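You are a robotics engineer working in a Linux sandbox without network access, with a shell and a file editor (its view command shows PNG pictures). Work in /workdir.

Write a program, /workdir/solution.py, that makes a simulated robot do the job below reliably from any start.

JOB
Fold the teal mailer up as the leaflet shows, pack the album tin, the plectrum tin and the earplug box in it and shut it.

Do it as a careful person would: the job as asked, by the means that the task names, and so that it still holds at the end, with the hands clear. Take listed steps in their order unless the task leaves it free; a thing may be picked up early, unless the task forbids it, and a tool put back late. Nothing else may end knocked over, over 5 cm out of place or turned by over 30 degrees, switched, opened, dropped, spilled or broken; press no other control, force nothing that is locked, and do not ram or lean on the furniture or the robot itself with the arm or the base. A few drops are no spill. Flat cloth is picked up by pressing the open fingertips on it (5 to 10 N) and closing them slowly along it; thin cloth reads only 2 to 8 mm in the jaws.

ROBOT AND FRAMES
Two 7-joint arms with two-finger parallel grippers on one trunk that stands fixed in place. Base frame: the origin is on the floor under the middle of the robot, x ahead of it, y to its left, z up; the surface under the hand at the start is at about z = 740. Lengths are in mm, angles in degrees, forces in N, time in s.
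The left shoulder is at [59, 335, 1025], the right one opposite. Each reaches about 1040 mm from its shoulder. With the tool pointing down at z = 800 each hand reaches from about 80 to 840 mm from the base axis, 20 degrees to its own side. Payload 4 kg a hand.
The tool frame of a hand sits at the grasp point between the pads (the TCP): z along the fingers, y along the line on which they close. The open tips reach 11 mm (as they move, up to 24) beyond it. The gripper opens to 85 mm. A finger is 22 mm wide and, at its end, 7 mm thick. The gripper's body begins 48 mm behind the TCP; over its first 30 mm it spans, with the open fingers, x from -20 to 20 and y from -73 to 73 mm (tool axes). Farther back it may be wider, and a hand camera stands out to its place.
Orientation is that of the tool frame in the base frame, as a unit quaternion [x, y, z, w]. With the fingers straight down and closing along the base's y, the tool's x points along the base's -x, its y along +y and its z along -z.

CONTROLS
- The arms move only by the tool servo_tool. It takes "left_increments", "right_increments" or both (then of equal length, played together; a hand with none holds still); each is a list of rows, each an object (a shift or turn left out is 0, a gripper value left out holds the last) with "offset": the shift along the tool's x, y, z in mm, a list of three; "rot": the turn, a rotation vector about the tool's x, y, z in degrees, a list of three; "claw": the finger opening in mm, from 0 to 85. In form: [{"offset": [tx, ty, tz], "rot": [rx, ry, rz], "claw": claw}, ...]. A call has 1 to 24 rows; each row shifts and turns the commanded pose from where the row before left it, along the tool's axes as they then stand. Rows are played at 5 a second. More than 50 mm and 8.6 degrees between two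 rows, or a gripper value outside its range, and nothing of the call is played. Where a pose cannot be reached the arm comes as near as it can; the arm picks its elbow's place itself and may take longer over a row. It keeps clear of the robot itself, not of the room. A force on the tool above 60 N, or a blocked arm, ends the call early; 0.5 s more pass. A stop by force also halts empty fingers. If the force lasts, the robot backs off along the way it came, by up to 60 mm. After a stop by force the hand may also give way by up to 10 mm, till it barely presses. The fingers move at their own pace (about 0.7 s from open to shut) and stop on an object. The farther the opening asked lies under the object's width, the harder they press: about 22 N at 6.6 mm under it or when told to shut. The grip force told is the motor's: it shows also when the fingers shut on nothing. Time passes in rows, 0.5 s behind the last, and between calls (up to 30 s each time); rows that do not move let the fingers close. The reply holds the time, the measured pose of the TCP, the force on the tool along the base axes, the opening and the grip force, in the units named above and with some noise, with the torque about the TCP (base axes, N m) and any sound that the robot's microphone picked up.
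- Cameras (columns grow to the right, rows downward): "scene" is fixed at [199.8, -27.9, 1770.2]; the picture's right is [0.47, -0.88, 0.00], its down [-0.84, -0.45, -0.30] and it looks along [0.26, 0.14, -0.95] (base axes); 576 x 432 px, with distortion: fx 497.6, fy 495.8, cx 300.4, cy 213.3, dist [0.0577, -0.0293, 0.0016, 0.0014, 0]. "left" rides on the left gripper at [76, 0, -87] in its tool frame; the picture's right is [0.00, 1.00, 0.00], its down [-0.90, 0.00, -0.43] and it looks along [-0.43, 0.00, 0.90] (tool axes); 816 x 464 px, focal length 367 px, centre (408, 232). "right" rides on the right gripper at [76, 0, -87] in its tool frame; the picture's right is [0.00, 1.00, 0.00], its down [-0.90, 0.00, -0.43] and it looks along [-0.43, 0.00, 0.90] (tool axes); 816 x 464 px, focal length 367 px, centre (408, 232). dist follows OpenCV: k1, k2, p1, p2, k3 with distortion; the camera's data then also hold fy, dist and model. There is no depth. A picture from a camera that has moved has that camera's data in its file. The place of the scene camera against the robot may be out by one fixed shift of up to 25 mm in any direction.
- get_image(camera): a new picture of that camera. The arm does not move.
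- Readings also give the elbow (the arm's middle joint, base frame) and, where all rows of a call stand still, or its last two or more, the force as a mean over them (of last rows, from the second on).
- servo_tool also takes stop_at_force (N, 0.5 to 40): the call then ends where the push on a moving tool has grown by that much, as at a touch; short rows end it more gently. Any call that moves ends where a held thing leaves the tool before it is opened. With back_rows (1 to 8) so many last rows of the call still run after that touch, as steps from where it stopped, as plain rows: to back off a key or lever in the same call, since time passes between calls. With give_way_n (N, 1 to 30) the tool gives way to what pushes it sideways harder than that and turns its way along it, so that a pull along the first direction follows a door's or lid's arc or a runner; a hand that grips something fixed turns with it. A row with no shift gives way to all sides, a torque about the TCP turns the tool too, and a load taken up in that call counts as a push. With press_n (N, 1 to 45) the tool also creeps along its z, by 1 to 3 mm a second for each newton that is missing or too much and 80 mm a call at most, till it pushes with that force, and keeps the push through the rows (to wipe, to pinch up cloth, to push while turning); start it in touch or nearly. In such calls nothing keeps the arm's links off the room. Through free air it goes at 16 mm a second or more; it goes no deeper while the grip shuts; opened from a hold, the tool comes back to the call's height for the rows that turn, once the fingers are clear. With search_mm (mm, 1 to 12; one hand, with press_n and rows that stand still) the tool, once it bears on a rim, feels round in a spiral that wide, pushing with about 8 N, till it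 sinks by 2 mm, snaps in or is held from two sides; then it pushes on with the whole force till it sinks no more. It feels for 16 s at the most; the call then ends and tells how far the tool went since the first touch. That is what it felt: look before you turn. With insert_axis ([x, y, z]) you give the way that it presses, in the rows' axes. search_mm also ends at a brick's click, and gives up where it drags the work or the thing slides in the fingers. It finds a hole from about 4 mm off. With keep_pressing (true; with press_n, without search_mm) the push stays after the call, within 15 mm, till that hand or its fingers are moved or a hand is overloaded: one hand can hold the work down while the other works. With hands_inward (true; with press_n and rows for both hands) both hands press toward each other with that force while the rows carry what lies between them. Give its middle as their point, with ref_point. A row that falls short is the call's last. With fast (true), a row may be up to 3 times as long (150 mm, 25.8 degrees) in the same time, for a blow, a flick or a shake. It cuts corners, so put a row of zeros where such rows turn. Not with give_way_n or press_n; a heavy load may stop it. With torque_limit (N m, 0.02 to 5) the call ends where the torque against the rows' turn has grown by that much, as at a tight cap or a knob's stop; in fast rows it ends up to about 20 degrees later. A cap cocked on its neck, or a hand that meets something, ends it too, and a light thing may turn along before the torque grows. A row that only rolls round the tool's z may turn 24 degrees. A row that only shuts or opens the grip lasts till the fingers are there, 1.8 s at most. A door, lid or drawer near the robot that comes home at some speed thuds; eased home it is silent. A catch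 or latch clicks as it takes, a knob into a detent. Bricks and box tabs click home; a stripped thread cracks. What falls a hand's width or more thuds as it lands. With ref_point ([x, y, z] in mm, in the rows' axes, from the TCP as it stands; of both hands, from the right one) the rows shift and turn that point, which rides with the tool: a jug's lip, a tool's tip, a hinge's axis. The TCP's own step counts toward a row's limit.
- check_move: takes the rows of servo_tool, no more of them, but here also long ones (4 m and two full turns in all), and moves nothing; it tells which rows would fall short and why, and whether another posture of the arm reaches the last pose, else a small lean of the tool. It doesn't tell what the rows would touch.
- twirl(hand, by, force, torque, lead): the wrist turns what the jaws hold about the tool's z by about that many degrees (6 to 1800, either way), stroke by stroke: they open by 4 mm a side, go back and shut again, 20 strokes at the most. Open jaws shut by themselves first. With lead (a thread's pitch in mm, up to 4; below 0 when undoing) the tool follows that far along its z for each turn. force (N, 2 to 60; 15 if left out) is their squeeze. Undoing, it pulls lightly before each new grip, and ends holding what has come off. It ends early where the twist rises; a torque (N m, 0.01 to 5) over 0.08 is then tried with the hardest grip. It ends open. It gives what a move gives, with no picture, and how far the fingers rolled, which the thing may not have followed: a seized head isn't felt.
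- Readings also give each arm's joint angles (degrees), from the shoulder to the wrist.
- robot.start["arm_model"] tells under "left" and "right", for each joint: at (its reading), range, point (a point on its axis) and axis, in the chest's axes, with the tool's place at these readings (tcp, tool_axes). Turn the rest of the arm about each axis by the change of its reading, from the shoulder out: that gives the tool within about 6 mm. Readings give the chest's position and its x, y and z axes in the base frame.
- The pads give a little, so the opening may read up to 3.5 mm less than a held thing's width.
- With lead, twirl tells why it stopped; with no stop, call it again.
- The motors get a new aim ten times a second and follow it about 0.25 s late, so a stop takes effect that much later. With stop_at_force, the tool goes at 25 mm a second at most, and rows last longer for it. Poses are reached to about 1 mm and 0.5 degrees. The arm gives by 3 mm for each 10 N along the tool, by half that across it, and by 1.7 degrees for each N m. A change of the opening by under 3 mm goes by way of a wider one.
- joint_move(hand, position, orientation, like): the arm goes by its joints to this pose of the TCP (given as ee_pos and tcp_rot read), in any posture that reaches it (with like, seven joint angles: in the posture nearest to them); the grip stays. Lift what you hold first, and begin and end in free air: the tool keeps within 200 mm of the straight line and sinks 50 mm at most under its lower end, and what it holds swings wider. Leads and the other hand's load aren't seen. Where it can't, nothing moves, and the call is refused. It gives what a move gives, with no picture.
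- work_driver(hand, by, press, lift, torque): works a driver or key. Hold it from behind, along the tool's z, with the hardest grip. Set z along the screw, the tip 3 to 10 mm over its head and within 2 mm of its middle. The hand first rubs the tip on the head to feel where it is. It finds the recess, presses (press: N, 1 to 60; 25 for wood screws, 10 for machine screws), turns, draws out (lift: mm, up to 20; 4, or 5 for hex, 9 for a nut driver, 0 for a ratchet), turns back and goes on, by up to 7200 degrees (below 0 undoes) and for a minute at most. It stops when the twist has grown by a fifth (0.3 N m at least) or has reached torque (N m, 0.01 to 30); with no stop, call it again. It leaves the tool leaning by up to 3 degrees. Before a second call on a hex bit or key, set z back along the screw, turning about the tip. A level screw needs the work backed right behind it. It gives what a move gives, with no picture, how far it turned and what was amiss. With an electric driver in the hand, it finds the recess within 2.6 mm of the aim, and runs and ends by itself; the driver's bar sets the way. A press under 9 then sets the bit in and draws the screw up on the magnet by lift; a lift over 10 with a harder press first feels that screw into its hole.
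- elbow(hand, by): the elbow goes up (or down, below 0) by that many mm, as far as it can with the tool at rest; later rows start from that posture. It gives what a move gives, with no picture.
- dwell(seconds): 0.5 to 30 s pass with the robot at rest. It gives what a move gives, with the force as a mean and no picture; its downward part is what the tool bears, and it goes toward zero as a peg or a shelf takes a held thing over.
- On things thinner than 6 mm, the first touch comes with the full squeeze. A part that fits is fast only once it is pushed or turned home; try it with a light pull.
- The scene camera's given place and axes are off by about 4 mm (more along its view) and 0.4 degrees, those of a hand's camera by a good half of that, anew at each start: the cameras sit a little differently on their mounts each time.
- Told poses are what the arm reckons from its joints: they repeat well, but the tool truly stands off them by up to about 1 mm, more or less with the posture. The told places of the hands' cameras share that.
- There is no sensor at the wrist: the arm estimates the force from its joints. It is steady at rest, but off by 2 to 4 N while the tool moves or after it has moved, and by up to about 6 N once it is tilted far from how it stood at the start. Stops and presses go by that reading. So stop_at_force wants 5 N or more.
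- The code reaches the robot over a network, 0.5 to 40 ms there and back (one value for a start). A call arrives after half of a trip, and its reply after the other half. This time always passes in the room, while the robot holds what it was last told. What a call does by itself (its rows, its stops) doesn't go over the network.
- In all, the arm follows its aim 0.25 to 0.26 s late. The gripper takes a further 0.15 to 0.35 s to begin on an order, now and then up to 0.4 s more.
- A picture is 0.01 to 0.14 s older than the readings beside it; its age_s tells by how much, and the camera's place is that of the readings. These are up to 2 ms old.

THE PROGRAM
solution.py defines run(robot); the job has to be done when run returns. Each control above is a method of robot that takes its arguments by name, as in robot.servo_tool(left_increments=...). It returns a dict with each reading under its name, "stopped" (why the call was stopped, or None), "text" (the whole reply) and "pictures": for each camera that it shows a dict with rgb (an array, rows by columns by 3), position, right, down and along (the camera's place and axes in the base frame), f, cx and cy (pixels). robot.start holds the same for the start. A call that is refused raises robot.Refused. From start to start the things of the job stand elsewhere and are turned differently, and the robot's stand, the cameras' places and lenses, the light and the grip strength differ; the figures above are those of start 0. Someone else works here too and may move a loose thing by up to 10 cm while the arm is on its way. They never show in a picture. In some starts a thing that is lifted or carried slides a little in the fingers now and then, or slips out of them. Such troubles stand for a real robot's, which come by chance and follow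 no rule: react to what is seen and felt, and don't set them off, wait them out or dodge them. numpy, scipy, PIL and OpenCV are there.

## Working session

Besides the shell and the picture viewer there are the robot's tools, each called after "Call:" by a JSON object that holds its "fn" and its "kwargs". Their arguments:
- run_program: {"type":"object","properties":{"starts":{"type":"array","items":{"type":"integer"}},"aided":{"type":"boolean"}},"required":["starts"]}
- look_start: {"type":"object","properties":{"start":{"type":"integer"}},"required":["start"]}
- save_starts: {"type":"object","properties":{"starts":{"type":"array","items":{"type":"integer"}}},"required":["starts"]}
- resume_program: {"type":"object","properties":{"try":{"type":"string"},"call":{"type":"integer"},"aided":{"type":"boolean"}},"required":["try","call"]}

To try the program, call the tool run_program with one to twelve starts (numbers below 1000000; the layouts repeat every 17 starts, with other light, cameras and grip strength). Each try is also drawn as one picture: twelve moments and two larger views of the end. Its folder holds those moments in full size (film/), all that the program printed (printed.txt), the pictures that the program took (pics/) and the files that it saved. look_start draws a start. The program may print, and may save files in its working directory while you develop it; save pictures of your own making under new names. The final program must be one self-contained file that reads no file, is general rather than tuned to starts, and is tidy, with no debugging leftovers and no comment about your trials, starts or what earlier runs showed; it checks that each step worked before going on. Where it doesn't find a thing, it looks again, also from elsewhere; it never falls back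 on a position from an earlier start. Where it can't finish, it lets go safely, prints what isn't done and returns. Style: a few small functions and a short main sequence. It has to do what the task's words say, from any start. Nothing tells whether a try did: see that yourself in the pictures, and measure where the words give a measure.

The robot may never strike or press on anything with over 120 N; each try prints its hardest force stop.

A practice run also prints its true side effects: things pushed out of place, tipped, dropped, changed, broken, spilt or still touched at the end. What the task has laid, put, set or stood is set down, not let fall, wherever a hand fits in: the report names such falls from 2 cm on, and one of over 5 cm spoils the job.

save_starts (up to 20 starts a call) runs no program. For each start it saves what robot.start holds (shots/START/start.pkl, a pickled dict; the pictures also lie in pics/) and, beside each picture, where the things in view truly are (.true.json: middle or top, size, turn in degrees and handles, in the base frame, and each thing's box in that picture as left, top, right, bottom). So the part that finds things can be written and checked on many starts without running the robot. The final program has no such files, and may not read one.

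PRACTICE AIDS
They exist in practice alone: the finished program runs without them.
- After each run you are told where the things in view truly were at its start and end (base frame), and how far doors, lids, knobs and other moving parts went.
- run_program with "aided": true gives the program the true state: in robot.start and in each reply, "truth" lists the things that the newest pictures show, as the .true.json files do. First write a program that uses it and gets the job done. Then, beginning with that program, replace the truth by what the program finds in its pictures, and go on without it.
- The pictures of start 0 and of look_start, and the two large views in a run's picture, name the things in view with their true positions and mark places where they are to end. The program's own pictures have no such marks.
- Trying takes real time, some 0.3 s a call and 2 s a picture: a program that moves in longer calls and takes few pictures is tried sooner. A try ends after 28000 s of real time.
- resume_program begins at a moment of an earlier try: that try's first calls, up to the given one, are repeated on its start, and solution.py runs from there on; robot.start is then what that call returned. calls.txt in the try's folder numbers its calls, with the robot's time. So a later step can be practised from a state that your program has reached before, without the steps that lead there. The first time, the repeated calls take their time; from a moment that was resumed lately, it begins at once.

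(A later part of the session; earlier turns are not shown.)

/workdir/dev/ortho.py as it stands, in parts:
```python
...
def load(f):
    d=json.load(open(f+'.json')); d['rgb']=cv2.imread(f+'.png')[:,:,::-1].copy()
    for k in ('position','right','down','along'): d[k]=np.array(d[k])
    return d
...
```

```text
truly, parts that move: teal mailer right wall top turns from 90 (shut) to 0 (open) degrees: 0 at the start, -0.1 to 95.3 on the way, 90.2 at the end; teal mailer right inner wall turns from 90 (shut) to 0 (open) degrees: 0 at the start, 0 to 108.6 on the way, 89.2 at the end; teal mailer right back ear turns from 90 (shut) to 0 (open) degrees: 0 at the start, -28.9 to 152.3 on the way, 89.5 at the end; teal mailer right outer wall turns from 90 (shut) to 0 (open) degrees: -0 at the start, -0 to 90.3 on the way, 89.6 at the end; teal mailer right lid wing turns from 90 (shut) to 0 (open) degrees: 0 at the start, -2.5 to 159.4 on the way, 92.3 at the end; teal mailer right front ear turns from 90 (shut) to 0 (open) degrees: -0 at the start, -27.1 to 145 on the way, 89.5 at the end; teal mailer back wall turns from 90 (shut) to 0 (open) degrees: -0 at the start, -0 to 89.8 on the way, 89.5 at the end; teal mailer lid turns from 90 (shut) to 0 (open) degrees: -0 at the start, -53 to 93 on the way, 92.9 at the end
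The mailer is folded, packed and shut.

start 323: the program ran to its end; ended at 693 s after 299 calls; force stops 0; side effects: none; picture: runs/068_start323/film.png
truly, at the start (base frame, mm): teal mailer middle [502.0, -71.0, 741.0], turned -40.0 degrees; album tin middle [371.0, 342.0, 748.0], turned -149.0 degrees; teal mailer inside top [505.0, -68.0, 743.0], turned -40.0 degrees; plectrum tin middle [530.0, 225.0, 748.0], turned 132.0 degrees; earplug box middle [585.0, -318.0, 748.0], turned -102.0 degrees; teal mailer right front ear middle [525.0, -205.0, 741.0], turned to -0.0 degrees (shut 90.0, open 0.0); teal mailer right outer wall middle [593.0, -148.0, 741.0], turned to -0.0 degrees (shut 90.0, open 0.0); teal mailer front wall middle [445.0, -139.0, 741.0], turned to 0.0 degrees (shut 90.0, open 0.0); teal mailer right wall top middle [623.0, -173.0, 741.0], turned to 0.0 degrees (shut 90.0, open 0.0); teal mailer right inner wall middle [652.0, -198.0, 741.0], turned to 0.0 degrees (shut 90.0, open 0.0); teal mailer right back ear middle [638.0, -71.0, 741.0], turned to 0.0 degrees (shut 90.0, open 0.0); teal mailer back wall middle [560.0, -3.0, 741.0], turned to -0.0 degrees (shut 90.0, open 0.0); teal mailer left lid wing middle [541.0, 128.0, 741.0], turned to 0.0 degrees (shut 90.0, open 0.0); teal mailer left front ear middle [366.0, -71.0, 741.0], turned to -0.0 degrees (shut 90.0, open 0.0); teal mailer left back ear middle [480.0, 63.0, 741.0], turned to 0.0 degrees (shut 90.0, open 0.0); teal mailer left outer wall middle [411.0, 6.0, 741.0], turned to -0.0 degrees (shut 90.0, open 0.0)
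truly, at the end (base frame, mm): teal mailer middle [478.0, 12.0, 741.0], turned -91.0 degrees; album tin middle [480.0, 16.0, 751.0], turned 179.0 degrees; earplug box middle [482.0, 15.0, 783.0], turned -2.0 degrees; teal mailer right wall top middle [477.0, -68.0, 812.0], turned to 93.0 degrees (shut 90.0, open 0.0); teal mailer right outer wall middle [477.0, -71.0, 777.0], turned to 89.6 degrees (shut 90.0, open 0.0); teal mailer right inner wall middle [477.0, -64.0, 777.0], turned to 86.4 degrees (shut 90.0, open 0.0); teal mailer right front ear middle [447.0, -67.0, 776.0], turned to 89.5 degrees (shut 90.0, open 0.0); teal mailer left wall top middle [479.0, 93.0, 812.0], turned to 92.7 degrees (shut 90.0, open 0.0); teal mailer right lid wing middle [479.0, -57.0, 784.0], turned to 95.9 degrees (shut 90.0, open 0.0); teal mailer left lid wing middle [482.0, 83.0, 784.0], turned to 93.3 degrees (shut 90.0, open 0.0); teal mailer left outer wall middle [479.0, 96.0, 777.0], turned to 89.6 degrees (shut 90.0, open 0.0); teal mailer left inner wall middle [479.0, 89.0, 777.0], turned to 86.7 degrees (shut 90.0, open 0.0); teal mailer lid middle [479.0, 12.0, 810.0], turned to 91.9 degrees (shut 90.0, open 0.0); key switch middle [487.0, -495.0, 754.0], turned -90.0 degrees; key switch middle [437.0, -495.0, 754.0], turned -90.0 degrees; teal mailer back wall middle [532.0, 11.0, 777.0], turned to 90.6 degrees (shut 90.0, open 0.0)
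truly, parts that move: teal mailer right front ear turns from 90 (shut) to 0 (open) degrees: -0 at the start, -29.2 to 150.8 on the way, 89.5 at the end; teal mailer right outer wall turns from 90 (shut) to 0 (open) degrees: -0 at the start, -0.7 to 90.4 on the way, 89.6 at the end; teal mailer front wall turns from 90 (shut) to 0 (open) degrees: 0 at the start, 0 to 149.1 on the way, 89.7 at the end; teal mailer right wall top turns from 90 (shut) to 0 (open) degrees: 0 at the start, 0 to 99.4 on the way, 93 at the end; teal mailer right inner wall turns from 90 (shut) to 0 (open) degrees: 0 at the start, 0 to 109 on the way, 86.4 at the end; teal mailer right back ear turns from 90 (shut) to 0 (open) degrees: 0 at the start, -26.8 to 147.9 on the way, 89.5 at the end; teal mailer back wall turns from 90 (shut) to 0 (open) degrees: -0 at the start, -0 to 91.1 on the way, 90.6 at the end; teal mailer left lid wing turns from 90 (shut) to 0 (open) degrees: 0 at the start, 0 to 161.3 on the way, 93.3 at the end
The mailer is folded, packed and shut.

start 324: the program ran to its end; ended at 693 s after 301 calls; force stops 0; side effects: none; picture: runs/068_start324/film.png
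truly, at the start (base frame, mm): teal mailer middle [429.0, -82.0, 741.0], turned -85.0 degrees; album tin middle [444.0, 276.0, 748.0], turned -146.0 degrees; teal mailer inside top [433.0, -81.0, 743.0], turned -85.0 degrees; plectrum tin middle [640.0, 145.0, 748.0], turned -165.0 degrees; earplug box middle [663.0, -289.0, 748.0], turned 156.0 degrees; teal mailer right wall top middle [443.0, -239.0, 741.0], turned to 0.0 degrees (shut 90.0, open 0.0); teal mailer right back ear middle [526.0, -178.0, 741.0], turned to 0.0 degrees (shut 90.0, open 0.0); teal mailer right outer wall middle [440.0, -200.0, 741.0], turned to -0.0 degrees (shut 90.0, open 0.0); teal mailer right inner wall middle [446.0, -277.0, 741.0], turned to 0.0 degrees (shut 90.0, open 0.0); teal mailer right lid wing middle [614.0, -164.0, 741.0], turned to 0.0 degrees (shut 90.0, open 0.0); teal mailer right front ear middle [351.0, -193.0, 741.0], turned to -0.0 degrees (shut 90.0, open 0.0); teal mailer back wall middle [519.0, -74.0, 741.0], turned to -0.0 degrees (shut 90.0, open 0.0); teal mailer left inner wall middle [413.0, 114.0, 741.0], turned to 0.0 degrees (shut 90.0, open 0.0); teal mailer left wall top middle [416.0, 76.0, 741.0], turned to 0.0 degrees (shut 90.0, open 0.0); teal mailer lid middle [606.0, -66.0, 741.0], turned to -0.0 degrees (shut 90.0, open 0.0); teal mailer front wall middle [341.0, -89.0, 741.0], turned to 0.0 degrees (shut 90.0, open 0.0)
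truly, at the end (base frame, mm): teal mailer middle [487.0, 4.0, 741.0], turned -89.0 degrees; album tin middle [488.0, 3.0, 751.0], turned -179.0 degrees; earplug box middle [491.0, 3.0, 783.0], turned -179.0 degrees; teal mailer right wall top middle [489.0, -76.0, 812.0], turned to 90.4 degrees (shut 90.0, open 0.0); teal mailer right outer wall middle [489.0, -80.0, 777.0], turned to 89.6 degrees (shut 90.0, open 0.0); teal mailer right front ear middle [459.0, -77.0, 776.0], turned to 89.5 degrees (shut 90.0, open 0.0); teal mailer right inner wall middle [489.0, -73.0, 778.0], turned to 89.0 degrees (shut 90.0, open 0.0); teal mailer left wall top middle [486.0, 84.0, 812.0], turned to 92.9 degrees (shut 90.0, open 0.0); teal mailer right lid wing middle [491.0, -68.0, 784.0], turned to 90.5 degrees (shut 90.0, open 0.0); teal mailer left lid wing middle [488.0, 74.0, 784.0], turned to 93.0 degrees (shut 90.0, open 0.0); teal mailer left outer wall middle [486.0, 87.0, 777.0], turned to 89.6 degrees (shut 90.0, open 0.0); teal mailer left inner wall middle [486.0, 80.0, 777.0], turned to 86.5 degrees (shut 90.0, open 0.0); teal mailer lid middle [488.0, 4.0, 810.0], turned to 91.4 degrees (shut 90.0, open 0.0); teal mailer back wall middle [541.0, 5.0, 777.0], turned to 91.1 degrees (shut 90.0, open 0.0); teal mailer tuck flap middle [436.0, 3.0, 776.0], turned to 88.2 degrees (shut 90.0, open 0.0); teal mailer front wall middle [433.0, 3.0, 777.0], turned to 89.2 degrees (shut 90.0, open 0.0)
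truly, parts that move: teal mailer right wall top turns from 90 (shut) to 0 (open) degrees: 0 at the start, 0 to 94.7 on the way, 90.4 at the end; teal mailer right back ear turns from 90 (shut) to 0 (open) degrees: 0 at the start, -33.8 to 153.1 on the way, 89.5 at the end; teal mailer right outer wall turns from 90 (shut) to 0 (open) degrees: -0 at the start, -0 to 90.4 on the way, 89.6 at the end; teal mailer right inner wall turns from 90 (shut) to 0 (open) degrees: 0 at the start, -0.1 to 109.3 on the way, 89 at the end; teal mailer right lid wing turns from 90 (shut) to 0 (open) degrees: 0 at the start, -1.8 to 160.1 on the way, 90.5 at the end; teal mailer right front ear turns from 90 (shut) to 0 (open) degrees: -0 at the start, -32.9 to 145.8 on the way, 89.5 at the end; teal mailer back wall turns from 90 (shut) to 0 (open) degrees: -0 at the start, -0 to 91.1 on the way, 91.1 at the end; teal mailer left inner wall turns from 90 (shut) to 0 (open) degrees: 0 at the start, 0 to 108.8 on the way, 86.5 at the end
The mailer is folded, packed and shut.

start 325: the program ran to its end; ended at 669 s after 289 calls; force stops 0; side effects: none; picture: runs/068_start325/film.png
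truly, at the start (base frame, mm): teal mailer middle [406.0, 11.0, 741.0], turned -111.0 degrees; album tin middle [388.0, 336.0, 748.0], turned -154.0 degrees; teal mailer inside top [409.0, 9.0, 743.0], turned -111.0 degrees; plectrum tin middle [542.0, 281.0, 748.0], turned -9.0 degrees; earplug box middle [523.0, -356.0, 748.0], turned -160.0 degrees; teal mailer right lid wing middle [535.0, -145.0, 741.0], turned to 0.0 degrees (shut 90.0, open 0.0); teal mailer right back ear middle [450.0, -118.0, 741.0], turned to 0.0 degrees (shut 90.0, open 0.0); teal mailer lid middle [571.0, -53.0, 741.0], turned to -0.0 degrees (shut 90.0, open 0.0); teal mailer back wall middle [489.0, -22.0, 741.0], turned to -0.0 degrees (shut 90.0, open 0.0); teal mailer tuck flap middle [650.0, -83.0, 741.0], turned to -0.0 degrees (shut 90.0, open 0.0); teal mailer right outer wall middle [363.0, -100.0, 741.0], turned to -0.0 degrees (shut 90.0, open 0.0); teal mailer right wall top middle [349.0, -137.0, 741.0], turned to 0.0 degrees (shut 90.0, open 0.0); teal mailer right inner wall middle [335.0, -172.0, 741.0], turned to 0.0 degrees (shut 90.0, open 0.0); teal mailer left lid wing middle [606.0, 39.0, 741.0], turned to 0.0 degrees (shut 90.0, open 0.0); teal mailer left back ear middle [525.0, 76.0, 741.0], turned to 0.0 degrees (shut 90.0, open 0.0); teal mailer left inner wall middle [476.0, 194.0, 741.0], turned to 0.0 degrees (shut 90.0, open 0.0)
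truly, at the end (base frame, mm): teal mailer middle [488.0, 5.0, 741.0], turned -91.0 degrees; album tin middle [492.0, 6.0, 751.0], turned 179.0 degrees; earplug box middle [490.0, 7.0, 783.0], turned 178.0 degrees; teal mailer right wall top middle [486.0, -75.0, 812.0], turned to 93.3 degrees (shut 90.0, open 0.0); teal mailer right outer wall middle [486.0, -79.0, 777.0], turned to 89.6 degrees (shut 90.0, open 0.0); teal mailer right inner wall middle [486.0, -71.0, 777.0], turned to 86.1 degrees (shut 90.0, open 0.0); teal mailer right front ear middle [456.0, -75.0, 776.0], turned to 89.5 degrees (shut 90.0, open 0.0); teal mailer left wall top middle [489.0, 85.0, 812.0], turned to 92.8 degrees (shut 90.0, open 0.0); teal mailer right lid wing middle [489.0, -65.0, 784.0], turned to 93.7 degrees (shut 90.0, open 0.0); teal mailer left lid wing middle [492.0, 76.0, 784.0], turned to 92.6 degrees (shut 90.0, open 0.0); teal mailer left outer wall middle [489.0, 88.0, 777.0], turned to 89.6 degrees (shut 90.0, open 0.0); teal mailer left inner wall middle [489.0, 81.0, 777.0], turned to 86.6 degrees (shut 90.0, open 0.0); teal mailer lid middle [488.0, 5.0, 810.0], turned to 91.9 degrees (shut 90.0, open 0.0); key switch middle [487.0, -495.0, 754.0], turned -90.0 degrees; key switch middle [437.0, -495.0, 754.0], turned -90.0 degrees; teal mailer back wall middle [541.0, 4.0, 777.0], turned to 90.6 degrees (shut 90.0, open 0.0)
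truly, parts that move: teal mailer right lid wing turns from 90 (shut) to 0 (open) degrees: 0 at the start, -2.4 to 162 on the way, 93.7 at the end; teal mailer right back ear turns from 90 (shut) to 0 (open) degrees: 0 at the start, -30 to 154.3 on the way, 89.5 at the end; teal mailer lid turns from 90 (shut) to 0 (open) degrees: -0 at the start, -54.7 to 92 on the way, 91.9 at the end; teal mailer back wall turns from 90 (shut) to 0 (open) degrees: -0 at the start, -0 to 90.6 on the way, 90.6 at the end; teal mailer tuck flap turns from 90 (shut) to 0 (open) degrees: -0 at the start, -0 to 113.7 on the way, 87.7 at the end; teal mailer right outer wall turns from 90 (shut) to 0 (open) degrees: -0 at the start, -0 to 90.3 on the way, 89.6 at the end; teal mailer right wall top turns from 90 (shut) to 0 (open) degrees: 0 at the start, -0.1 to 99 on the way, 93.3 at the end; teal mailer right inner wall turns from 90 (shut) to 0 (open) degrees: 0 at the start, 0 to 99.5 on the way, 86.1 at the end
The mailer is folded, packed and shut.

start 326: the program ran to its end; ended at 708 s after 307 calls; force stops 0; side effects: none; picture: runs/068_start326/film.png
truly, at the start (base frame, mm): teal mailer middle [430.0, 30.0, 741.0], turned -63.0 degrees; album tin middle [358.0, 331.0, 748.0], turned -90.0 degrees; teal mailer inside top [434.0, 32.0, 743.0], turned -63.0 degrees; plectrum tin middle [478.0, 287.0, 748.0], turned 80.0 degrees; earplug box middle [456.0, -297.0, 748.0], turned -91.0 degrees; teal mailer right inner wall middle [520.0, -144.0, 741.0], turned to 0.0 degrees (shut 90.0, open 0.0); teal mailer right wall top middle [503.0, -110.0, 741.0], turned to 0.0 degrees (shut 90.0, open 0.0); teal mailer right outer wall middle [485.0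, -76.0, 741.0], turned to -0.0 degrees (shut 90.0, open 0.0); teal mailer right back ear middle [556.0, -22.0, 741.0], turned to 0.0 degrees (shut 90.0, open 0.0); teal mailer right front ear middle [400.0, -103.0, 741.0], turned to -0.0 degrees (shut 90.0, open 0.0); leaflet middle [798.0, -107.0, 873.0], turned -95.0 degrees; teal mailer left lid wing middle [542.0, 199.0, 741.0], turned to 0.0 degrees (shut 90.0, open 0.0); teal mailer right lid wing middle [632.0, 24.0, 741.0], turned to 0.0 degrees (shut 90.0, open 0.0); teal mailer back wall middle [510.0, 71.0, 741.0], turned to -0.0 degrees (shut 90.0, open 0.0); teal mailer front wall middle [351.0, -11.0, 741.0], turned to 0.0 degrees (shut 90.0, open 0.0); teal mailer left back ear middle [461.0, 163.0, 741.0], turned to 0.0 degrees (shut 90.0, open 0.0)
truly, at the end (base frame, mm): teal mailer middle [500.0, 8.0, 741.0], turned -86.0 degrees; album tin middle [504.0, 9.0, 751.0], turned -176.0 degrees; earplug box middle [504.0, 8.0, 783.0], turned 4.0 degrees; teal mailer right wall top middle [505.0, -72.0, 813.0], turned to 88.9 degrees (shut 90.0, open 0.0); teal mailer right outer wall middle [505.0, -76.0, 777.0], turned to 89.6 degrees (shut 90.0, open 0.0); teal mailer right front ear middle [475.0, -74.0, 775.0], turned to 89.5 degrees (shut 90.0, open 0.0); teal mailer right inner wall middle [505.0, -69.0, 778.0], turned to 90.5 degrees (shut 90.0, open 0.0); teal mailer right lid wing middle [508.0, -62.0, 784.0], turned to 94.1 degrees (shut 90.0, open 0.0); teal mailer left wall top middle [495.0, 88.0, 812.0], turned to 92.4 degrees (shut 90.0, open 0.0); teal mailer left lid wing middle [499.0, 79.0, 784.0], turned to 92.0 degrees (shut 90.0, open 0.0); teal mailer left outer wall middle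 [495.0, 91.0, 777.0], turned to 89.6 degrees (shut 90.0, open 0.0); teal mailer left inner wall middle [495.0, 84.0, 777.0], turned to 87.0 degrees (shut 90.0, open 0.0); teal mailer lid middle [502.0, 8.0, 810.0], turned to 92.6 degrees (shut 90.0, open 0.0); pink knob middle [522.0, -485.0, 748.0], turned 90.0 degrees; key switch middle [437.0, -495.0, 754.0], turned -90.0 degrees; teal mailer tuck flap middle [450.0, 4.0, 776.0], turned to 86.9 degrees (shut 90.0, open 0.0)
truly, parts that move: teal mailer right inner wall turns from 90 (shut) to 0 (open) degrees: 0 at the start, -0.1 to 109.7 on the way, 90.5 at the end; teal mailer right wall top turns from 90 (shut) to 0 (open) degrees: 0 at the start, -0.1 to 94.5 on the way, 88.9 at the end; teal mailer right outer wall turns from 90 (shut) to 0 (open) degrees: -0 at the start, -0 to 90.4 on the way, 89.6 at the end; teal mailer right back ear turns from 90 (shut) to 0 (open) degrees: 0 at the start, -30.7 to 160 on the way, 89.5 at the end; teal mailer right front ear turns from 90 (shut) to 0 (open) degrees: -0 at the start, -28.6 to 144.6 on the way, 89.5 at the end; teal mailer left lid wing turns from 90 (shut) to 0 (open) degrees: 0 at the start, 0 to 159.6 on the way, 92 at the end; teal mailer right lid wing turns from 90 (shut) to 0 (open) degrees: 0 at the start, -1.6 to 163.5 on the way, 94.1 at the end; teal mailer back wall turns from 90 (shut) to 0 (open) degrees: -0 at the start, -0 to 89.8 on the way, 89.8 at the end
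The mailer is folded, packed and shut.

start 327: the program ran to its end; ended at 690 s after 298 calls; force stops 0; side effects: none; picture: runs/068_start327/film.png
truly, at the start (base frame, mm): teal mailer middle [527.0, -48.0, 741.0], turned -81.0 degrees; album tin middle [505.0, 252.0, 748.0], turned -147.0 degrees; teal mailer inside top [531.0, -48.0, 743.0], turned -81.0 degrees; plectrum tin middle [605.0, 206.0, 748.0], turned 96.0 degrees; earplug box middle [572.0, -366.0, 748.0], turned -163.0 degrees; teal mailer left inner wall middle [495.0, 145.0, 741.0], turned to 0.0 degrees (shut 90.0, open 0.0); teal mailer left wall top middle [501.0, 108.0, 741.0], turned to 0.0 degrees (shut 90.0, open 0.0); teal mailer left outer wall middle [507.0, 69.0, 741.0], turned to -0.0 degrees (shut 90.0, open 0.0); teal mailer right inner wall middle [559.0, -242.0, 741.0], turned to 0.0 degrees (shut 90.0, open 0.0); teal mailer right wall top middle [552.0, -204.0, 741.0], turned to 0.0 degrees (shut 90.0, open 0.0); teal mailer left back ear middle [597.0, 69.0, 741.0], turned to 0.0 degrees (shut 90.0, open 0.0); teal mailer right front ear middle [457.0, -165.0, 741.0], turned to -0.0 degrees (shut 90.0, open 0.0); teal mailer left front ear middle [423.0, 40.0, 741.0], turned to -0.0 degrees (shut 90.0, open 0.0); teal mailer right outer wall middle [546.0, -166.0, 741.0], turned to -0.0 degrees (shut 90.0, open 0.0); teal mailer left lid wing middle [685.0, 78.0, 741.0], turned to 0.0 degrees (shut 90.0, open 0.0); teal mailer right back ear middle [631.0, -136.0, 741.0], turned to 0.0 degrees (shut 90.0, open 0.0)
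truly, at the end (base frame, mm): teal mailer middle [535.0, 0.0, 741.0], turned -89.0 degrees; album tin middle [540.0, 0.0, 751.0], turned -180.0 degrees; earplug box middle [539.0, -2.0, 783.0], turned -180.0 degrees; teal mailer right wall top middle [536.0, -81.0, 812.0], turned to 92.1 degrees (shut 90.0, open 0.0); teal mailer right outer wall middle [536.0, -84.0, 777.0], turned to 89.6 degrees (shut 90.0, open 0.0); teal mailer right front ear middle [506.0, -81.0, 776.0], turned to 89.5 degrees (shut 90.0, open 0.0); teal mailer left wall top middle [535.0, 80.0, 812.0], turned to 92.5 degrees (shut 90.0, open 0.0); teal mailer right inner wall middle [536.0, -77.0, 777.0], turned to 87.3 degrees (shut 90.0, open 0.0); teal mailer right lid wing middle [538.0, -71.0, 784.0], turned to 92.3 degrees (shut 90.0, open 0.0); teal mailer left lid wing middle [537.0, 70.0, 784.0], turned to 92.6 degrees (shut 90.0, open 0.0); teal mailer left outer wall middle [535.0, 83.0, 777.0], turned to 89.6 degrees (shut 90.0, open 0.0); teal mailer left inner wall middle [535.0, 76.0, 777.0], turned to 87.0 degrees (shut 90.0, open 0.0); teal mailer lid middle [536.0, 0.0, 810.0], turned to 91.4 degrees (shut 90.0, open 0.0); teal mailer back wall middle [589.0, 0.0, 777.0], turned to 91.1 degrees (shut 90.0, open 0.0); teal mailer tuck flap middle [484.0, -1.0, 776.0], turned to 88.2 degrees (shut 90.0, open 0.0); teal mailer front wall middle [481.0, -1.0, 777.0], turned to 89.2 degrees (shut 90.0, open 0.0)
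truly, parts that move: teal mailer left inner wall turns from 90 (shut) to 0 (open) degrees: 0 at the start, 0 to 108.9 on the way, 87 at the end; teal mailer left wall top turns from 90 (shut) to 0 (open) degrees: 0 at the start, -0.9 to 99.1 on the way, 92.5 at the end; teal mailer left outer wall turns from 90 (shut) to 0 (open) degrees: -0 at the start, -1.1 to 90.3 on the way, 89.6 at the end; teal mailer right inner wall turns from 90 (shut) to 0 (open) degrees: 0 at the start, 0 to 108.9 on the way, 87.3 at the end; teal mailer right wall top turns from 90 (shut) to 0 (open) degrees: 0 at the start, -0.1 to 98.4 on the way, 92.1 at the end; teal mailer left back ear turns from 90 (shut) to 0 (open) degrees: 0 at the start, -30.3 to 153.3 on the way, 89.5 at the end; teal mailer right front ear turns from 90 (shut) to 0 (open) degrees: -0 at the start, -27.8 to 146.1 on the way, 89.5 at the end; teal mailer left front ear turns from 90 (shut) to 0 (open) degrees: -0 at the start, -27.8 to 150.8 on the way, 89.5 at the end
The mailer is folded, packed and shut.

start 328: the program ran to its end; ended at 737 s after 314 calls; force stops 0; side effects: none; picture: runs/068_start328/film.png
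truly, at the start (base frame, mm): teal mailer middle [606.0, 45.0, 741.0], turned 84.0 degrees; album tin middle [472.0, 372.0, 748.0], turned -73.0 degrees; teal mailer inside top [602.0, 45.0, 743.0], turned 84.0 degrees; plectrum tin middle [631.0, 377.0, 748.0], turned 129.0 degrees; earplug box middle [405.0, -175.0, 748.0], turned -42.0 degrees; teal mailer left inner wall middle [587.0, -151.0, 741.0], turned to 0.0 degrees (shut 90.0, open 0.0); teal mailer left wall top middle [591.0, -112.0, 741.0], turned to 0.0 degrees (shut 90.0, open 0.0); teal mailer left back ear middle [509.0, -50.0, 741.0], turned to 0.0 degrees (shut 90.0, open 0.0); teal mailer left outer wall middle [595.0, -74.0, 741.0], turned to -0.0 degrees (shut 90.0, open 0.0); teal mailer right lid wing middle [440.0, 160.0, 741.0], turned to 0.0 degrees (shut 90.0, open 0.0); teal mailer left lid wing middle [421.0, -36.0, 741.0], turned to 0.0 degrees (shut 90.0, open 0.0); teal mailer right back ear middle [529.0, 157.0, 741.0], turned to 0.0 degrees (shut 90.0, open 0.0); teal mailer left front ear middle [684.0, -67.0, 741.0], turned to -0.0 degrees (shut 90.0, open 0.0); teal mailer right inner wall middle [625.0, 240.0, 741.0], turned to 0.0 degrees (shut 90.0, open 0.0); teal mailer right wall top middle [622.0, 202.0, 741.0], turned to 0.0 degrees (shut 90.0, open 0.0); teal mailer back wall middle [517.0, 53.0, 741.0], turned to -0.0 degrees (shut 90.0, open 0.0)
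truly, at the end (base frame, mm): teal mailer middle [490.0, 99.0, 741.0], turned -90.0 degrees; album tin middle [494.0, 99.0, 751.0], turned -179.0 degrees; earplug box middle [494.0, 99.0, 783.0], turned 0.0 degrees; teal mailer right wall top middle [490.0, 19.0, 813.0], turned to 84.2 degrees (shut 90.0, open 0.0); teal mailer right outer wall middle [490.0, 16.0, 777.0], turned to 89.6 degrees (shut 90.0, open 0.0); teal mailer right inner wall middle [490.0, 23.0, 778.0], turned to 95.2 degrees (shut 90.0, open 0.0); teal mailer right front ear middle [460.0, 19.0, 775.0], turned to 89.5 degrees (shut 90.0, open 0.0); teal mailer right lid wing middle [495.0, 29.0, 784.0], turned to 92.7 degrees (shut 90.0, open 0.0); teal mailer left wall top middle [489.0, 180.0, 812.0], turned to 92.6 degrees (shut 90.0, open 0.0); teal mailer left lid wing middle [494.0, 170.0, 784.0], turned to 92.5 degrees (shut 90.0, open 0.0); teal mailer left outer wall middle [489.0, 183.0, 777.0], turned to 89.6 degrees (shut 90.0, open 0.0); teal mailer left inner wall middle [489.0, 176.0, 777.0], turned to 86.8 degrees (shut 90.0, open 0.0); teal mailer lid middle [493.0, 100.0, 810.0], turned to 93.9 degrees (shut 90.0, open 0.0); teal mailer back wall middle [545.0, 100.0, 777.0], turned to 88.6 degrees (shut 90.0, open 0.0); teal mailer tuck flap middle [440.0, 99.0, 776.0], turned to 85.6 degrees (shut 90.0, open 0.0); teal mailer front wall middle [436.0, 99.0, 777.0], turned to 90.8 degrees (shut 90.0, open 0.0)
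truly, parts that move: teal mailer left inner wall turns from 90 (shut) to 0 (open) degrees: 0 at the start, 0 to 109.5 on the way, 86.8 at the end; teal mailer left wall top turns from 90 (shut) to 0 (open) degrees: 0 at the start, -0.9 to 98.8 on the way, 92.6 at the end; teal mailer left back ear turns from 90 (shut) to 0 (open) degrees: 0 at the start, -38 to 152.6 on the way, 89.5 at the end; teal mailer left outer wall turns from 90 (shut) to 0 (open) degrees: -0 at the start, -0.9 to 90.3 on the way, 89.6 at the end; teal mailer right lid wing turns from 90 (shut) to 0 (open) degrees: 0 at the start, -1.6 to 160 on the way, 92.7 at the end; teal mailer left lid wing turns from 90 (shut) to 0 (open) degrees: 0 at the start, 0 to 161.1 on the way, 92.5 at the end; teal mailer right back ear turns from 90 (shut) to 0 (open) degrees: 0 at the start, -38 to 152.2 on the way, 89.5 at the end; teal mailer left front ear turns from 90 (shut) to 0 (open) degrees: -0 at the start, -28.7 to 149 on the way, 89.5 at the end
The mailer is folded, packed and shut.

start 329: the program ran to its end; ended at 687 s after 298 calls; force stops 0; side effects: none; picture: runs/068_start329/film.png
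truly, at the start (base frame, mm): teal mailer middle [388.0, -44.0, 741.0], turned -117.0 degrees; album tin middle [336.0, 299.0, 748.0], turned -7.0 degrees; teal mailer inside top [392.0, -46.0, 743.0], turned -117.0 degrees; plectrum tin middle [597.0, 161.0, 748.0], turned -158.0 degrees; earplug box middle [419.0, -300.0, 748.0], turned -172.0 degrees; teal mailer right lid wing middle [502.0, -212.0, 741.0], turned to 0.0 degrees (shut 90.0, open 0.0); teal mailer right back ear middle [420.0, -177.0, 741.0], turned to 0.0 degrees (shut 90.0, open 0.0); teal mailer left inner wall middle [477.0, 131.0, 741.0], turned to 0.0 degrees (shut 90.0, open 0.0); teal mailer left wall top middle [460.0, 97.0, 741.0], turned to 0.0 degrees (shut 90.0, open 0.0); teal mailer lid middle [547.0, -124.0, 741.0], turned to -0.0 degrees (shut 90.0, open 0.0); teal mailer left outer wall middle [442.0, 62.0, 741.0], turned to -0.0 degrees (shut 90.0, open 0.0); teal mailer left front ear middle [357.0, 88.0, 741.0], turned to -0.0 degrees (shut 90.0, open 0.0); teal mailer tuck flap middle [622.0, -162.0, 741.0], turned to -0.0 degrees (shut 90.0, open 0.0); teal mailer back wall middle [468.0, -85.0, 741.0], turned to -0.0 degrees (shut 90.0, open 0.0); teal mailer right outer wall middle [335.0, -150.0, 741.0], turned to -0.0 degrees (shut 90.0, open 0.0); teal mailer right wall top middle [317.0, -185.0, 741.0], turned to 0.0 degrees (shut 90.0, open 0.0)
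truly, at the end (base frame, mm): teal mailer middle [479.0, 14.0, 741.0], turned -91.0 degrees; album tin middle [483.0, 16.0, 751.0], turned -1.0 degrees; plectrum tin middle [483.0, 15.0, 767.0], turned 179.0 degrees; earplug box middle [489.0, 17.0, 783.0], turned 179.0 degrees; teal mailer right wall top middle [477.0, -66.0, 812.0], turned to 92.9 degrees (shut 90.0, open 0.0); teal mailer right outer wall middle [477.0, -69.0, 777.0], turned to 89.6 degrees (shut 90.0, open 0.0); teal mailer right inner wall middle [477.0, -62.0, 777.0], turned to 86.5 degrees (shut 90.0, open 0.0); teal mailer right front ear middle [447.0, -65.0, 776.0], turned to 89.5 degrees (shut 90.0, open 0.0); teal mailer right lid wing middle [479.0, -56.0, 784.0], turned to 93.5 degrees (shut 90.0, open 0.0); teal mailer left wall top middle [480.0, 94.0, 812.0], turned to 92.7 degrees (shut 90.0, open 0.0); teal mailer left lid wing middle [482.0, 84.0, 784.0], turned to 93.5 degrees (shut 90.0, open 0.0); teal mailer left outer wall middle [480.0, 98.0, 777.0], turned to 89.6 degrees (shut 90.0, open 0.0); teal mailer left inner wall middle [480.0, 90.0, 777.0], turned to 86.7 degrees (shut 90.0, open 0.0); teal mailer lid middle [479.0, 14.0, 810.0], turned to 91.4 degrees (shut 90.0, open 0.0); key switch middle [437.0, -495.0, 754.0], turned -90.0 degrees; teal mailer back wall middle [532.0, 13.0, 777.0], turned to 91.1 degrees (shut 90.0, open 0.0)
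truly, parts that move: teal mailer right lid wing turns from 90 (shut) to 0 (open) degrees: 0 at the start, -2 to 161.1 on the way, 93.5 at the end; teal mailer right back ear turns from 90 (shut) to 0 (open) degrees: 0 at the start, -34.9 to 153.4 on the way, 89.5 at the end; teal mailer left inner wall turns from 90 (shut) to 0 (open) degrees: 0 at the start, 0 to 108.6 on the way, 86.7 at the end; teal mailer left wall top turns from 90 (shut) to 0 (open) degrees: 0 at the start, -0.9 to 99.1 on the way, 92.7 at the end; teal mailer lid turns from 90 (shut) to 0 (open) degrees: -0 at the start, -55.7 to 91.5 on the way, 91.4 at the end; teal mailer left outer wall turns from 90 (shut) to 0 (open) degrees: -0 at the start, -0.8 to 90.3 on the way, 89.6 at the end; teal mailer left front ear turns from 90 (shut) to 0 (open) degrees: -0 at the start, -36.4 to 149.1 on the way, 89.5 at the end; teal mailer tuck flap turns from 90 (shut) to 0 (open) degrees: -0 at the start, -0 to 115 on the way, 88.2 at the end
The mailer is folded, packed and shut.

start 330: the program ran to its end; ended at 735 s after 309 calls; force stops 0; side effects: none; picture: runs/068_start330/film.png
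truly, at the start (base frame, mm): teal mailer middle [434.0, -39.0, 741.0], turned 46.0 degrees; album tin middle [406.0, 269.0, 748.0], turned -169.0 degrees; teal mailer inside top [431.0, -36.0, 743.0], turned 46.0 degrees; plectrum tin middle [475.0, 370.0, 748.0], turned 67.0 degrees; earplug box middle [523.0, -269.0, 748.0], turned -65.0 degrees; teal mailer front wall middle [499.0, -100.0, 741.0], turned to 0.0 degrees (shut 90.0, open 0.0); teal mailer left front ear middle [426.0, -175.0, 741.0], turned to -0.0 degrees (shut 90.0, open 0.0); teal mailer right front ear middle [570.0, -24.0, 741.0], turned to -0.0 degrees (shut 90.0, open 0.0); teal mailer left outer wall middle [352.0, -125.0, 741.0], turned to -0.0 degrees (shut 90.0, open 0.0); teal mailer left wall top middle [325.0, -153.0, 741.0], turned to 0.0 degrees (shut 90.0, open 0.0); leaflet middle [792.0, -137.0, 873.0], turned -107.0 degrees; teal mailer left inner wall middle [299.0, -181.0, 741.0], turned to 0.0 degrees (shut 90.0, open 0.0); teal mailer right outer wall middle [516.0, 47.0, 741.0], turned to -0.0 degrees (shut 90.0, open 0.0); teal mailer right lid wing middle [374.0, 154.0, 741.0], turned to 0.0 degrees (shut 90.0, open 0.0); teal mailer back wall middle [369.0, 23.0, 741.0], turned to -0.0 degrees (shut 90.0, open 0.0); teal mailer left back ear middle [299.0, -53.0, 741.0], turned to 0.0 degrees (shut 90.0, open 0.0)
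truly, at the end (base frame, mm): teal mailer middle [483.0, -1.0, 741.0], turned -94.0 degrees; album tin middle [483.0, -2.0, 751.0], turned 176.0 degrees; plectrum tin middle [484.0, -1.0, 767.0], turned -4.0 degrees; earplug box middle [490.0, -3.0, 783.0], turned -4.0 degrees; teal mailer right wall top middle [477.0, -81.0, 812.0], turned to 91.6 degrees (shut 90.0, open 0.0); teal mailer right outer wall middle [477.0, -85.0, 777.0], turned to 89.6 degrees (shut 90.0, open 0.0); teal mailer right inner wall middle [477.0, -77.0, 777.0], turned to 87.8 degrees (shut 90.0, open 0.0); teal mailer right lid wing middle [480.0, -72.0, 784.0], turned to 91.7 degrees (shut 90.0, open 0.0); teal mailer left wall top middle [488.0, 79.0, 812.0], turned to 92.4 degrees (shut 90.0, open 0.0); teal mailer right front ear middle [447.0, -79.0, 776.0], turned to 89.5 degrees (shut 90.0, open 0.0); teal mailer left lid wing middle [490.0, 69.0, 784.0], turned to 93.9 degrees (shut 90.0, open 0.0); teal mailer left outer wall middle [489.0, 82.0, 777.0], turned to 89.6 degrees (shut 90.0, open 0.0); teal mailer left inner wall middle [488.0, 75.0, 777.0], turned to 87.0 degrees (shut 90.0, open 0.0); teal mailer lid middle [483.0, -1.0, 810.0], turned to 91.4 degrees (shut 90.0, open 0.0); key switch middle [437.0, -495.0, 754.0], turned -90.0 degrees; teal mailer back wall middle [536.0, -5.0, 777.0], turned to 91.1 degrees (shut 90.0, open 0.0)
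truly, parts that move: teal mailer front wall turns from 90 (shut) to 0 (open) degrees: 0 at the start, 0 to 151.6 on the way, 89.2 at the end; teal mailer left front ear turns from 90 (shut) to 0 (open) degrees: -0 at the start, -39 to 150 on the way, 89.5 at the end; teal mailer right front ear turns from 90 (shut) to 0 (open) degrees: -0 at the start, -39 to 143.8 on the way, 89.5 at the end; teal mailer left outer wall turns from 90 (shut) to 0 (open) degrees: -0 at the start, -1.1 to 90.3 on the way, 89.6 at the end; teal mailer left wall top turns from 90 (shut) to 0 (open) degrees: 0 at the start, -1 to 99.1 on the way, 92.4 at the end; teal mailer left inner wall turns from 90 (shut) to 0 (open) degrees: 0 at the start, 0 to 109.1 on the way, 87 at the end; teal mailer right outer wall turns from 90 (shut) to 0 (open) degrees: -0 at the start, -0.3 to 90.4 on the way, 89.6 at the end; teal mailer right lid wing turns from 90 (shut) to 0 (open) degrees: 0 at the start, -1.7 to 158.8 on the way, 91.7 at the end
The mailer is folded, packed and shut.

start 331: the program ran to its end; ended at 721 s after 313 calls; force stops 0; side effects: none; picture: runs/068_start331/film.png
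truly, at the start (base frame, mm): teal mailer middle [582.0, -85.0, 741.0], turned -123.0 degrees; album tin middle [542.0, 204.0, 748.0], turned 69.0 degrees; teal mailer inside top [586.0, -87.0, 743.0], turned -123.0 degrees; plectrum tin middle [664.0, 210.0, 748.0], turned 39.0 degrees; earplug box middle [548.0, -362.0, 748.0], turned 49.0 degrees; teal mailer right wall top middle [497.0, -218.0, 741.0], turned to 0.0 degrees (shut 90.0, open 0.0); teal mailer right outer wall middle [518.0, -185.0, 741.0], turned to -0.0 degrees (shut 90.0, open 0.0); teal mailer right inner wall middle [476.0, -250.0, 741.0], turned to 0.0 degrees (shut 90.0, open 0.0); teal mailer right front ear middle [452.0, -125.0, 741.0], turned to -0.0 degrees (shut 90.0, open 0.0); teal mailer right back ear middle [600.0, -220.0, 741.0], turned to 0.0 degrees (shut 90.0, open 0.0); teal mailer front wall middle [507.0, -37.0, 741.0], turned to 0.0 degrees (shut 90.0, open 0.0); teal mailer back wall middle [658.0, -134.0, 741.0], turned to -0.0 degrees (shut 90.0, open 0.0); teal mailer right lid wing middle [678.0, -264.0, 741.0], turned to 0.0 degrees (shut 90.0, open 0.0); teal mailer lid middle [731.0, -181.0, 741.0], turned to -0.0 degrees (shut 90.0, open 0.0); teal mailer left front ear middle [565.0, 50.0, 741.0], turned to -0.0 degrees (shut 90.0, open 0.0); teal mailer left outer wall middle [647.0, 15.0, 741.0], turned to -0.0 degrees (shut 90.0, open 0.0)
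truly, at the end (base frame, mm): teal mailer middle [536.0, 6.0, 741.0], turned -89.0 degrees; album tin middle [540.0, 6.0, 751.0], turned 1.0 degrees; earplug box middle [539.0, 7.0, 783.0], turned -178.0 degrees; teal mailer right wall top middle [538.0, -74.0, 813.0], turned to 89.3 degrees (shut 90.0, open 0.0); teal mailer right outer wall middle [538.0, -78.0, 777.0], turned to 89.6 degrees (shut 90.0, open 0.0); teal mailer right front ear middle [508.0, -75.0, 776.0], turned to 89.5 degrees (shut 90.0, open 0.0); teal mailer right inner wall middle [538.0, -71.0, 778.0], turned to 90.2 degrees (shut 90.0, open 0.0); teal mailer right lid wing middle [540.0, -65.0, 784.0], turned to 92.5 degrees (shut 90.0, open 0.0); teal mailer left wall top middle [534.0, 86.0, 812.0], turned to 90.5 degrees (shut 90.0, open 0.0); teal mailer left lid wing middle [536.0, 77.0, 784.0], turned to 92.6 degrees (shut 90.0, open 0.0); teal mailer left outer wall middle [534.0, 89.0, 777.0], turned to 89.6 degrees (shut 90.0, open 0.0); teal mailer left inner wall middle [534.0, 82.0, 778.0], turned to 89.0 degrees (shut 90.0, open 0.0); teal mailer lid middle [536.0, 6.0, 810.0], turned to 91.3 degrees (shut 90.0, open 0.0); teal mailer tuck flap middle [485.0, 5.0, 776.0], turned to 88.3 degrees (shut 90.0, open 0.0); teal mailer front wall middle [482.0, 4.0, 777.0], turned to 89.2 degrees (shut 90.0, open 0.0); teal mailer back wall middle [589.0, 7.0, 777.0], turned to 91.0 degrees (shut 90.0, open 0.0)
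truly, parts that move: teal mailer right wall top turns from 90 (shut) to 0 (open) degrees: 0 at the start, 0 to 95.5 on the way, 89.3 at the end; teal mailer right outer wall turns from 90 (shut) to 0 (open) degrees: -0 at the start, -0.5 to 90.3 on the way, 89.6 at the end; teal mailer right inner wall turns from 90 (shut) to 0 (open) degrees: 0 at the start, 0 to 109.1 on the way, 90.2 at the end; teal mailer right front ear turns from 90 (shut) to 0 (open) degrees: -0 at the start, -28.4 to 145.9 on the way, 89.5 at the end; teal mailer right back ear turns from 90 (shut) to 0 (open) degrees: 0 at the start, -28.5 to 151.6 on the way, 90 at the end; teal mailer front wall turns from 90 (shut) to 0 (open) degrees: 0 at the start, -0.2 to 148.9 on the way, 89.2 at the end; teal mailer back wall turns from 90 (shut) to 0 (open) degrees: -0 at the start, -0 to 91.1 on the way, 91 at the end; teal mailer right lid wing turns from 90 (shut) to 0 (open) degrees: 0 at the start, -2.2 to 160.5 on the way, 92.5 at the end
The mailer is folded, packed and shut.
```

```bash
cd /workdir; cat > dev/endview.py <<'E'
import sys,glob,json,cv2,numpy as np
tiles=[]
for d in sorted(glob.glob('runs/%s_start*'%sys.argv[1])):
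    end=cv2.resize(cv2.imread(d+'/film.png')[618:982,640:1280],(316,180),interpolation=cv2.INTER_AREA)
    ins=[]
    for f in sorted(glob.glob(d+'/pics/*.png')):
        if 'scene' in f: continue
        p=json.load(open(f[:-4]+'.json')); ins.append((f,p))
    sel=[f for f,p in ins if abs(p['position'][2]-1000)<40 and abs(p['along'][2]+0.89)<0.03 and 0.1<abs(p['right'][2])<0.18 and p['along'][0]>0.3]
    row=[cv2.resize(cv2.imread(f)[140:440,258:558],(108,108),interpolation=cv2.INTER_AREA) for f in sel[-3:]]
    t=np.zeros((290,324,3),np.uint8); t[:180,:316]=end
    for i,r in enumerate(row): t[180:288,i*108:i*108+108]=r
    cv2.putText(t,d.split('start')[1],(4,20),0,.7,(0,255,255),2); tiles.append(t)
while len(tiles)%4: tiles.append(np.zeros_like(tiles[0]))
cv2.imwrite('/tmp/a.png',np.vstack([np.hstack(tiles[i:i+4]) for i in range(0,len(tiles),4)]))
E
python3 dev/endview.py 068
```

```text
(no output)
```

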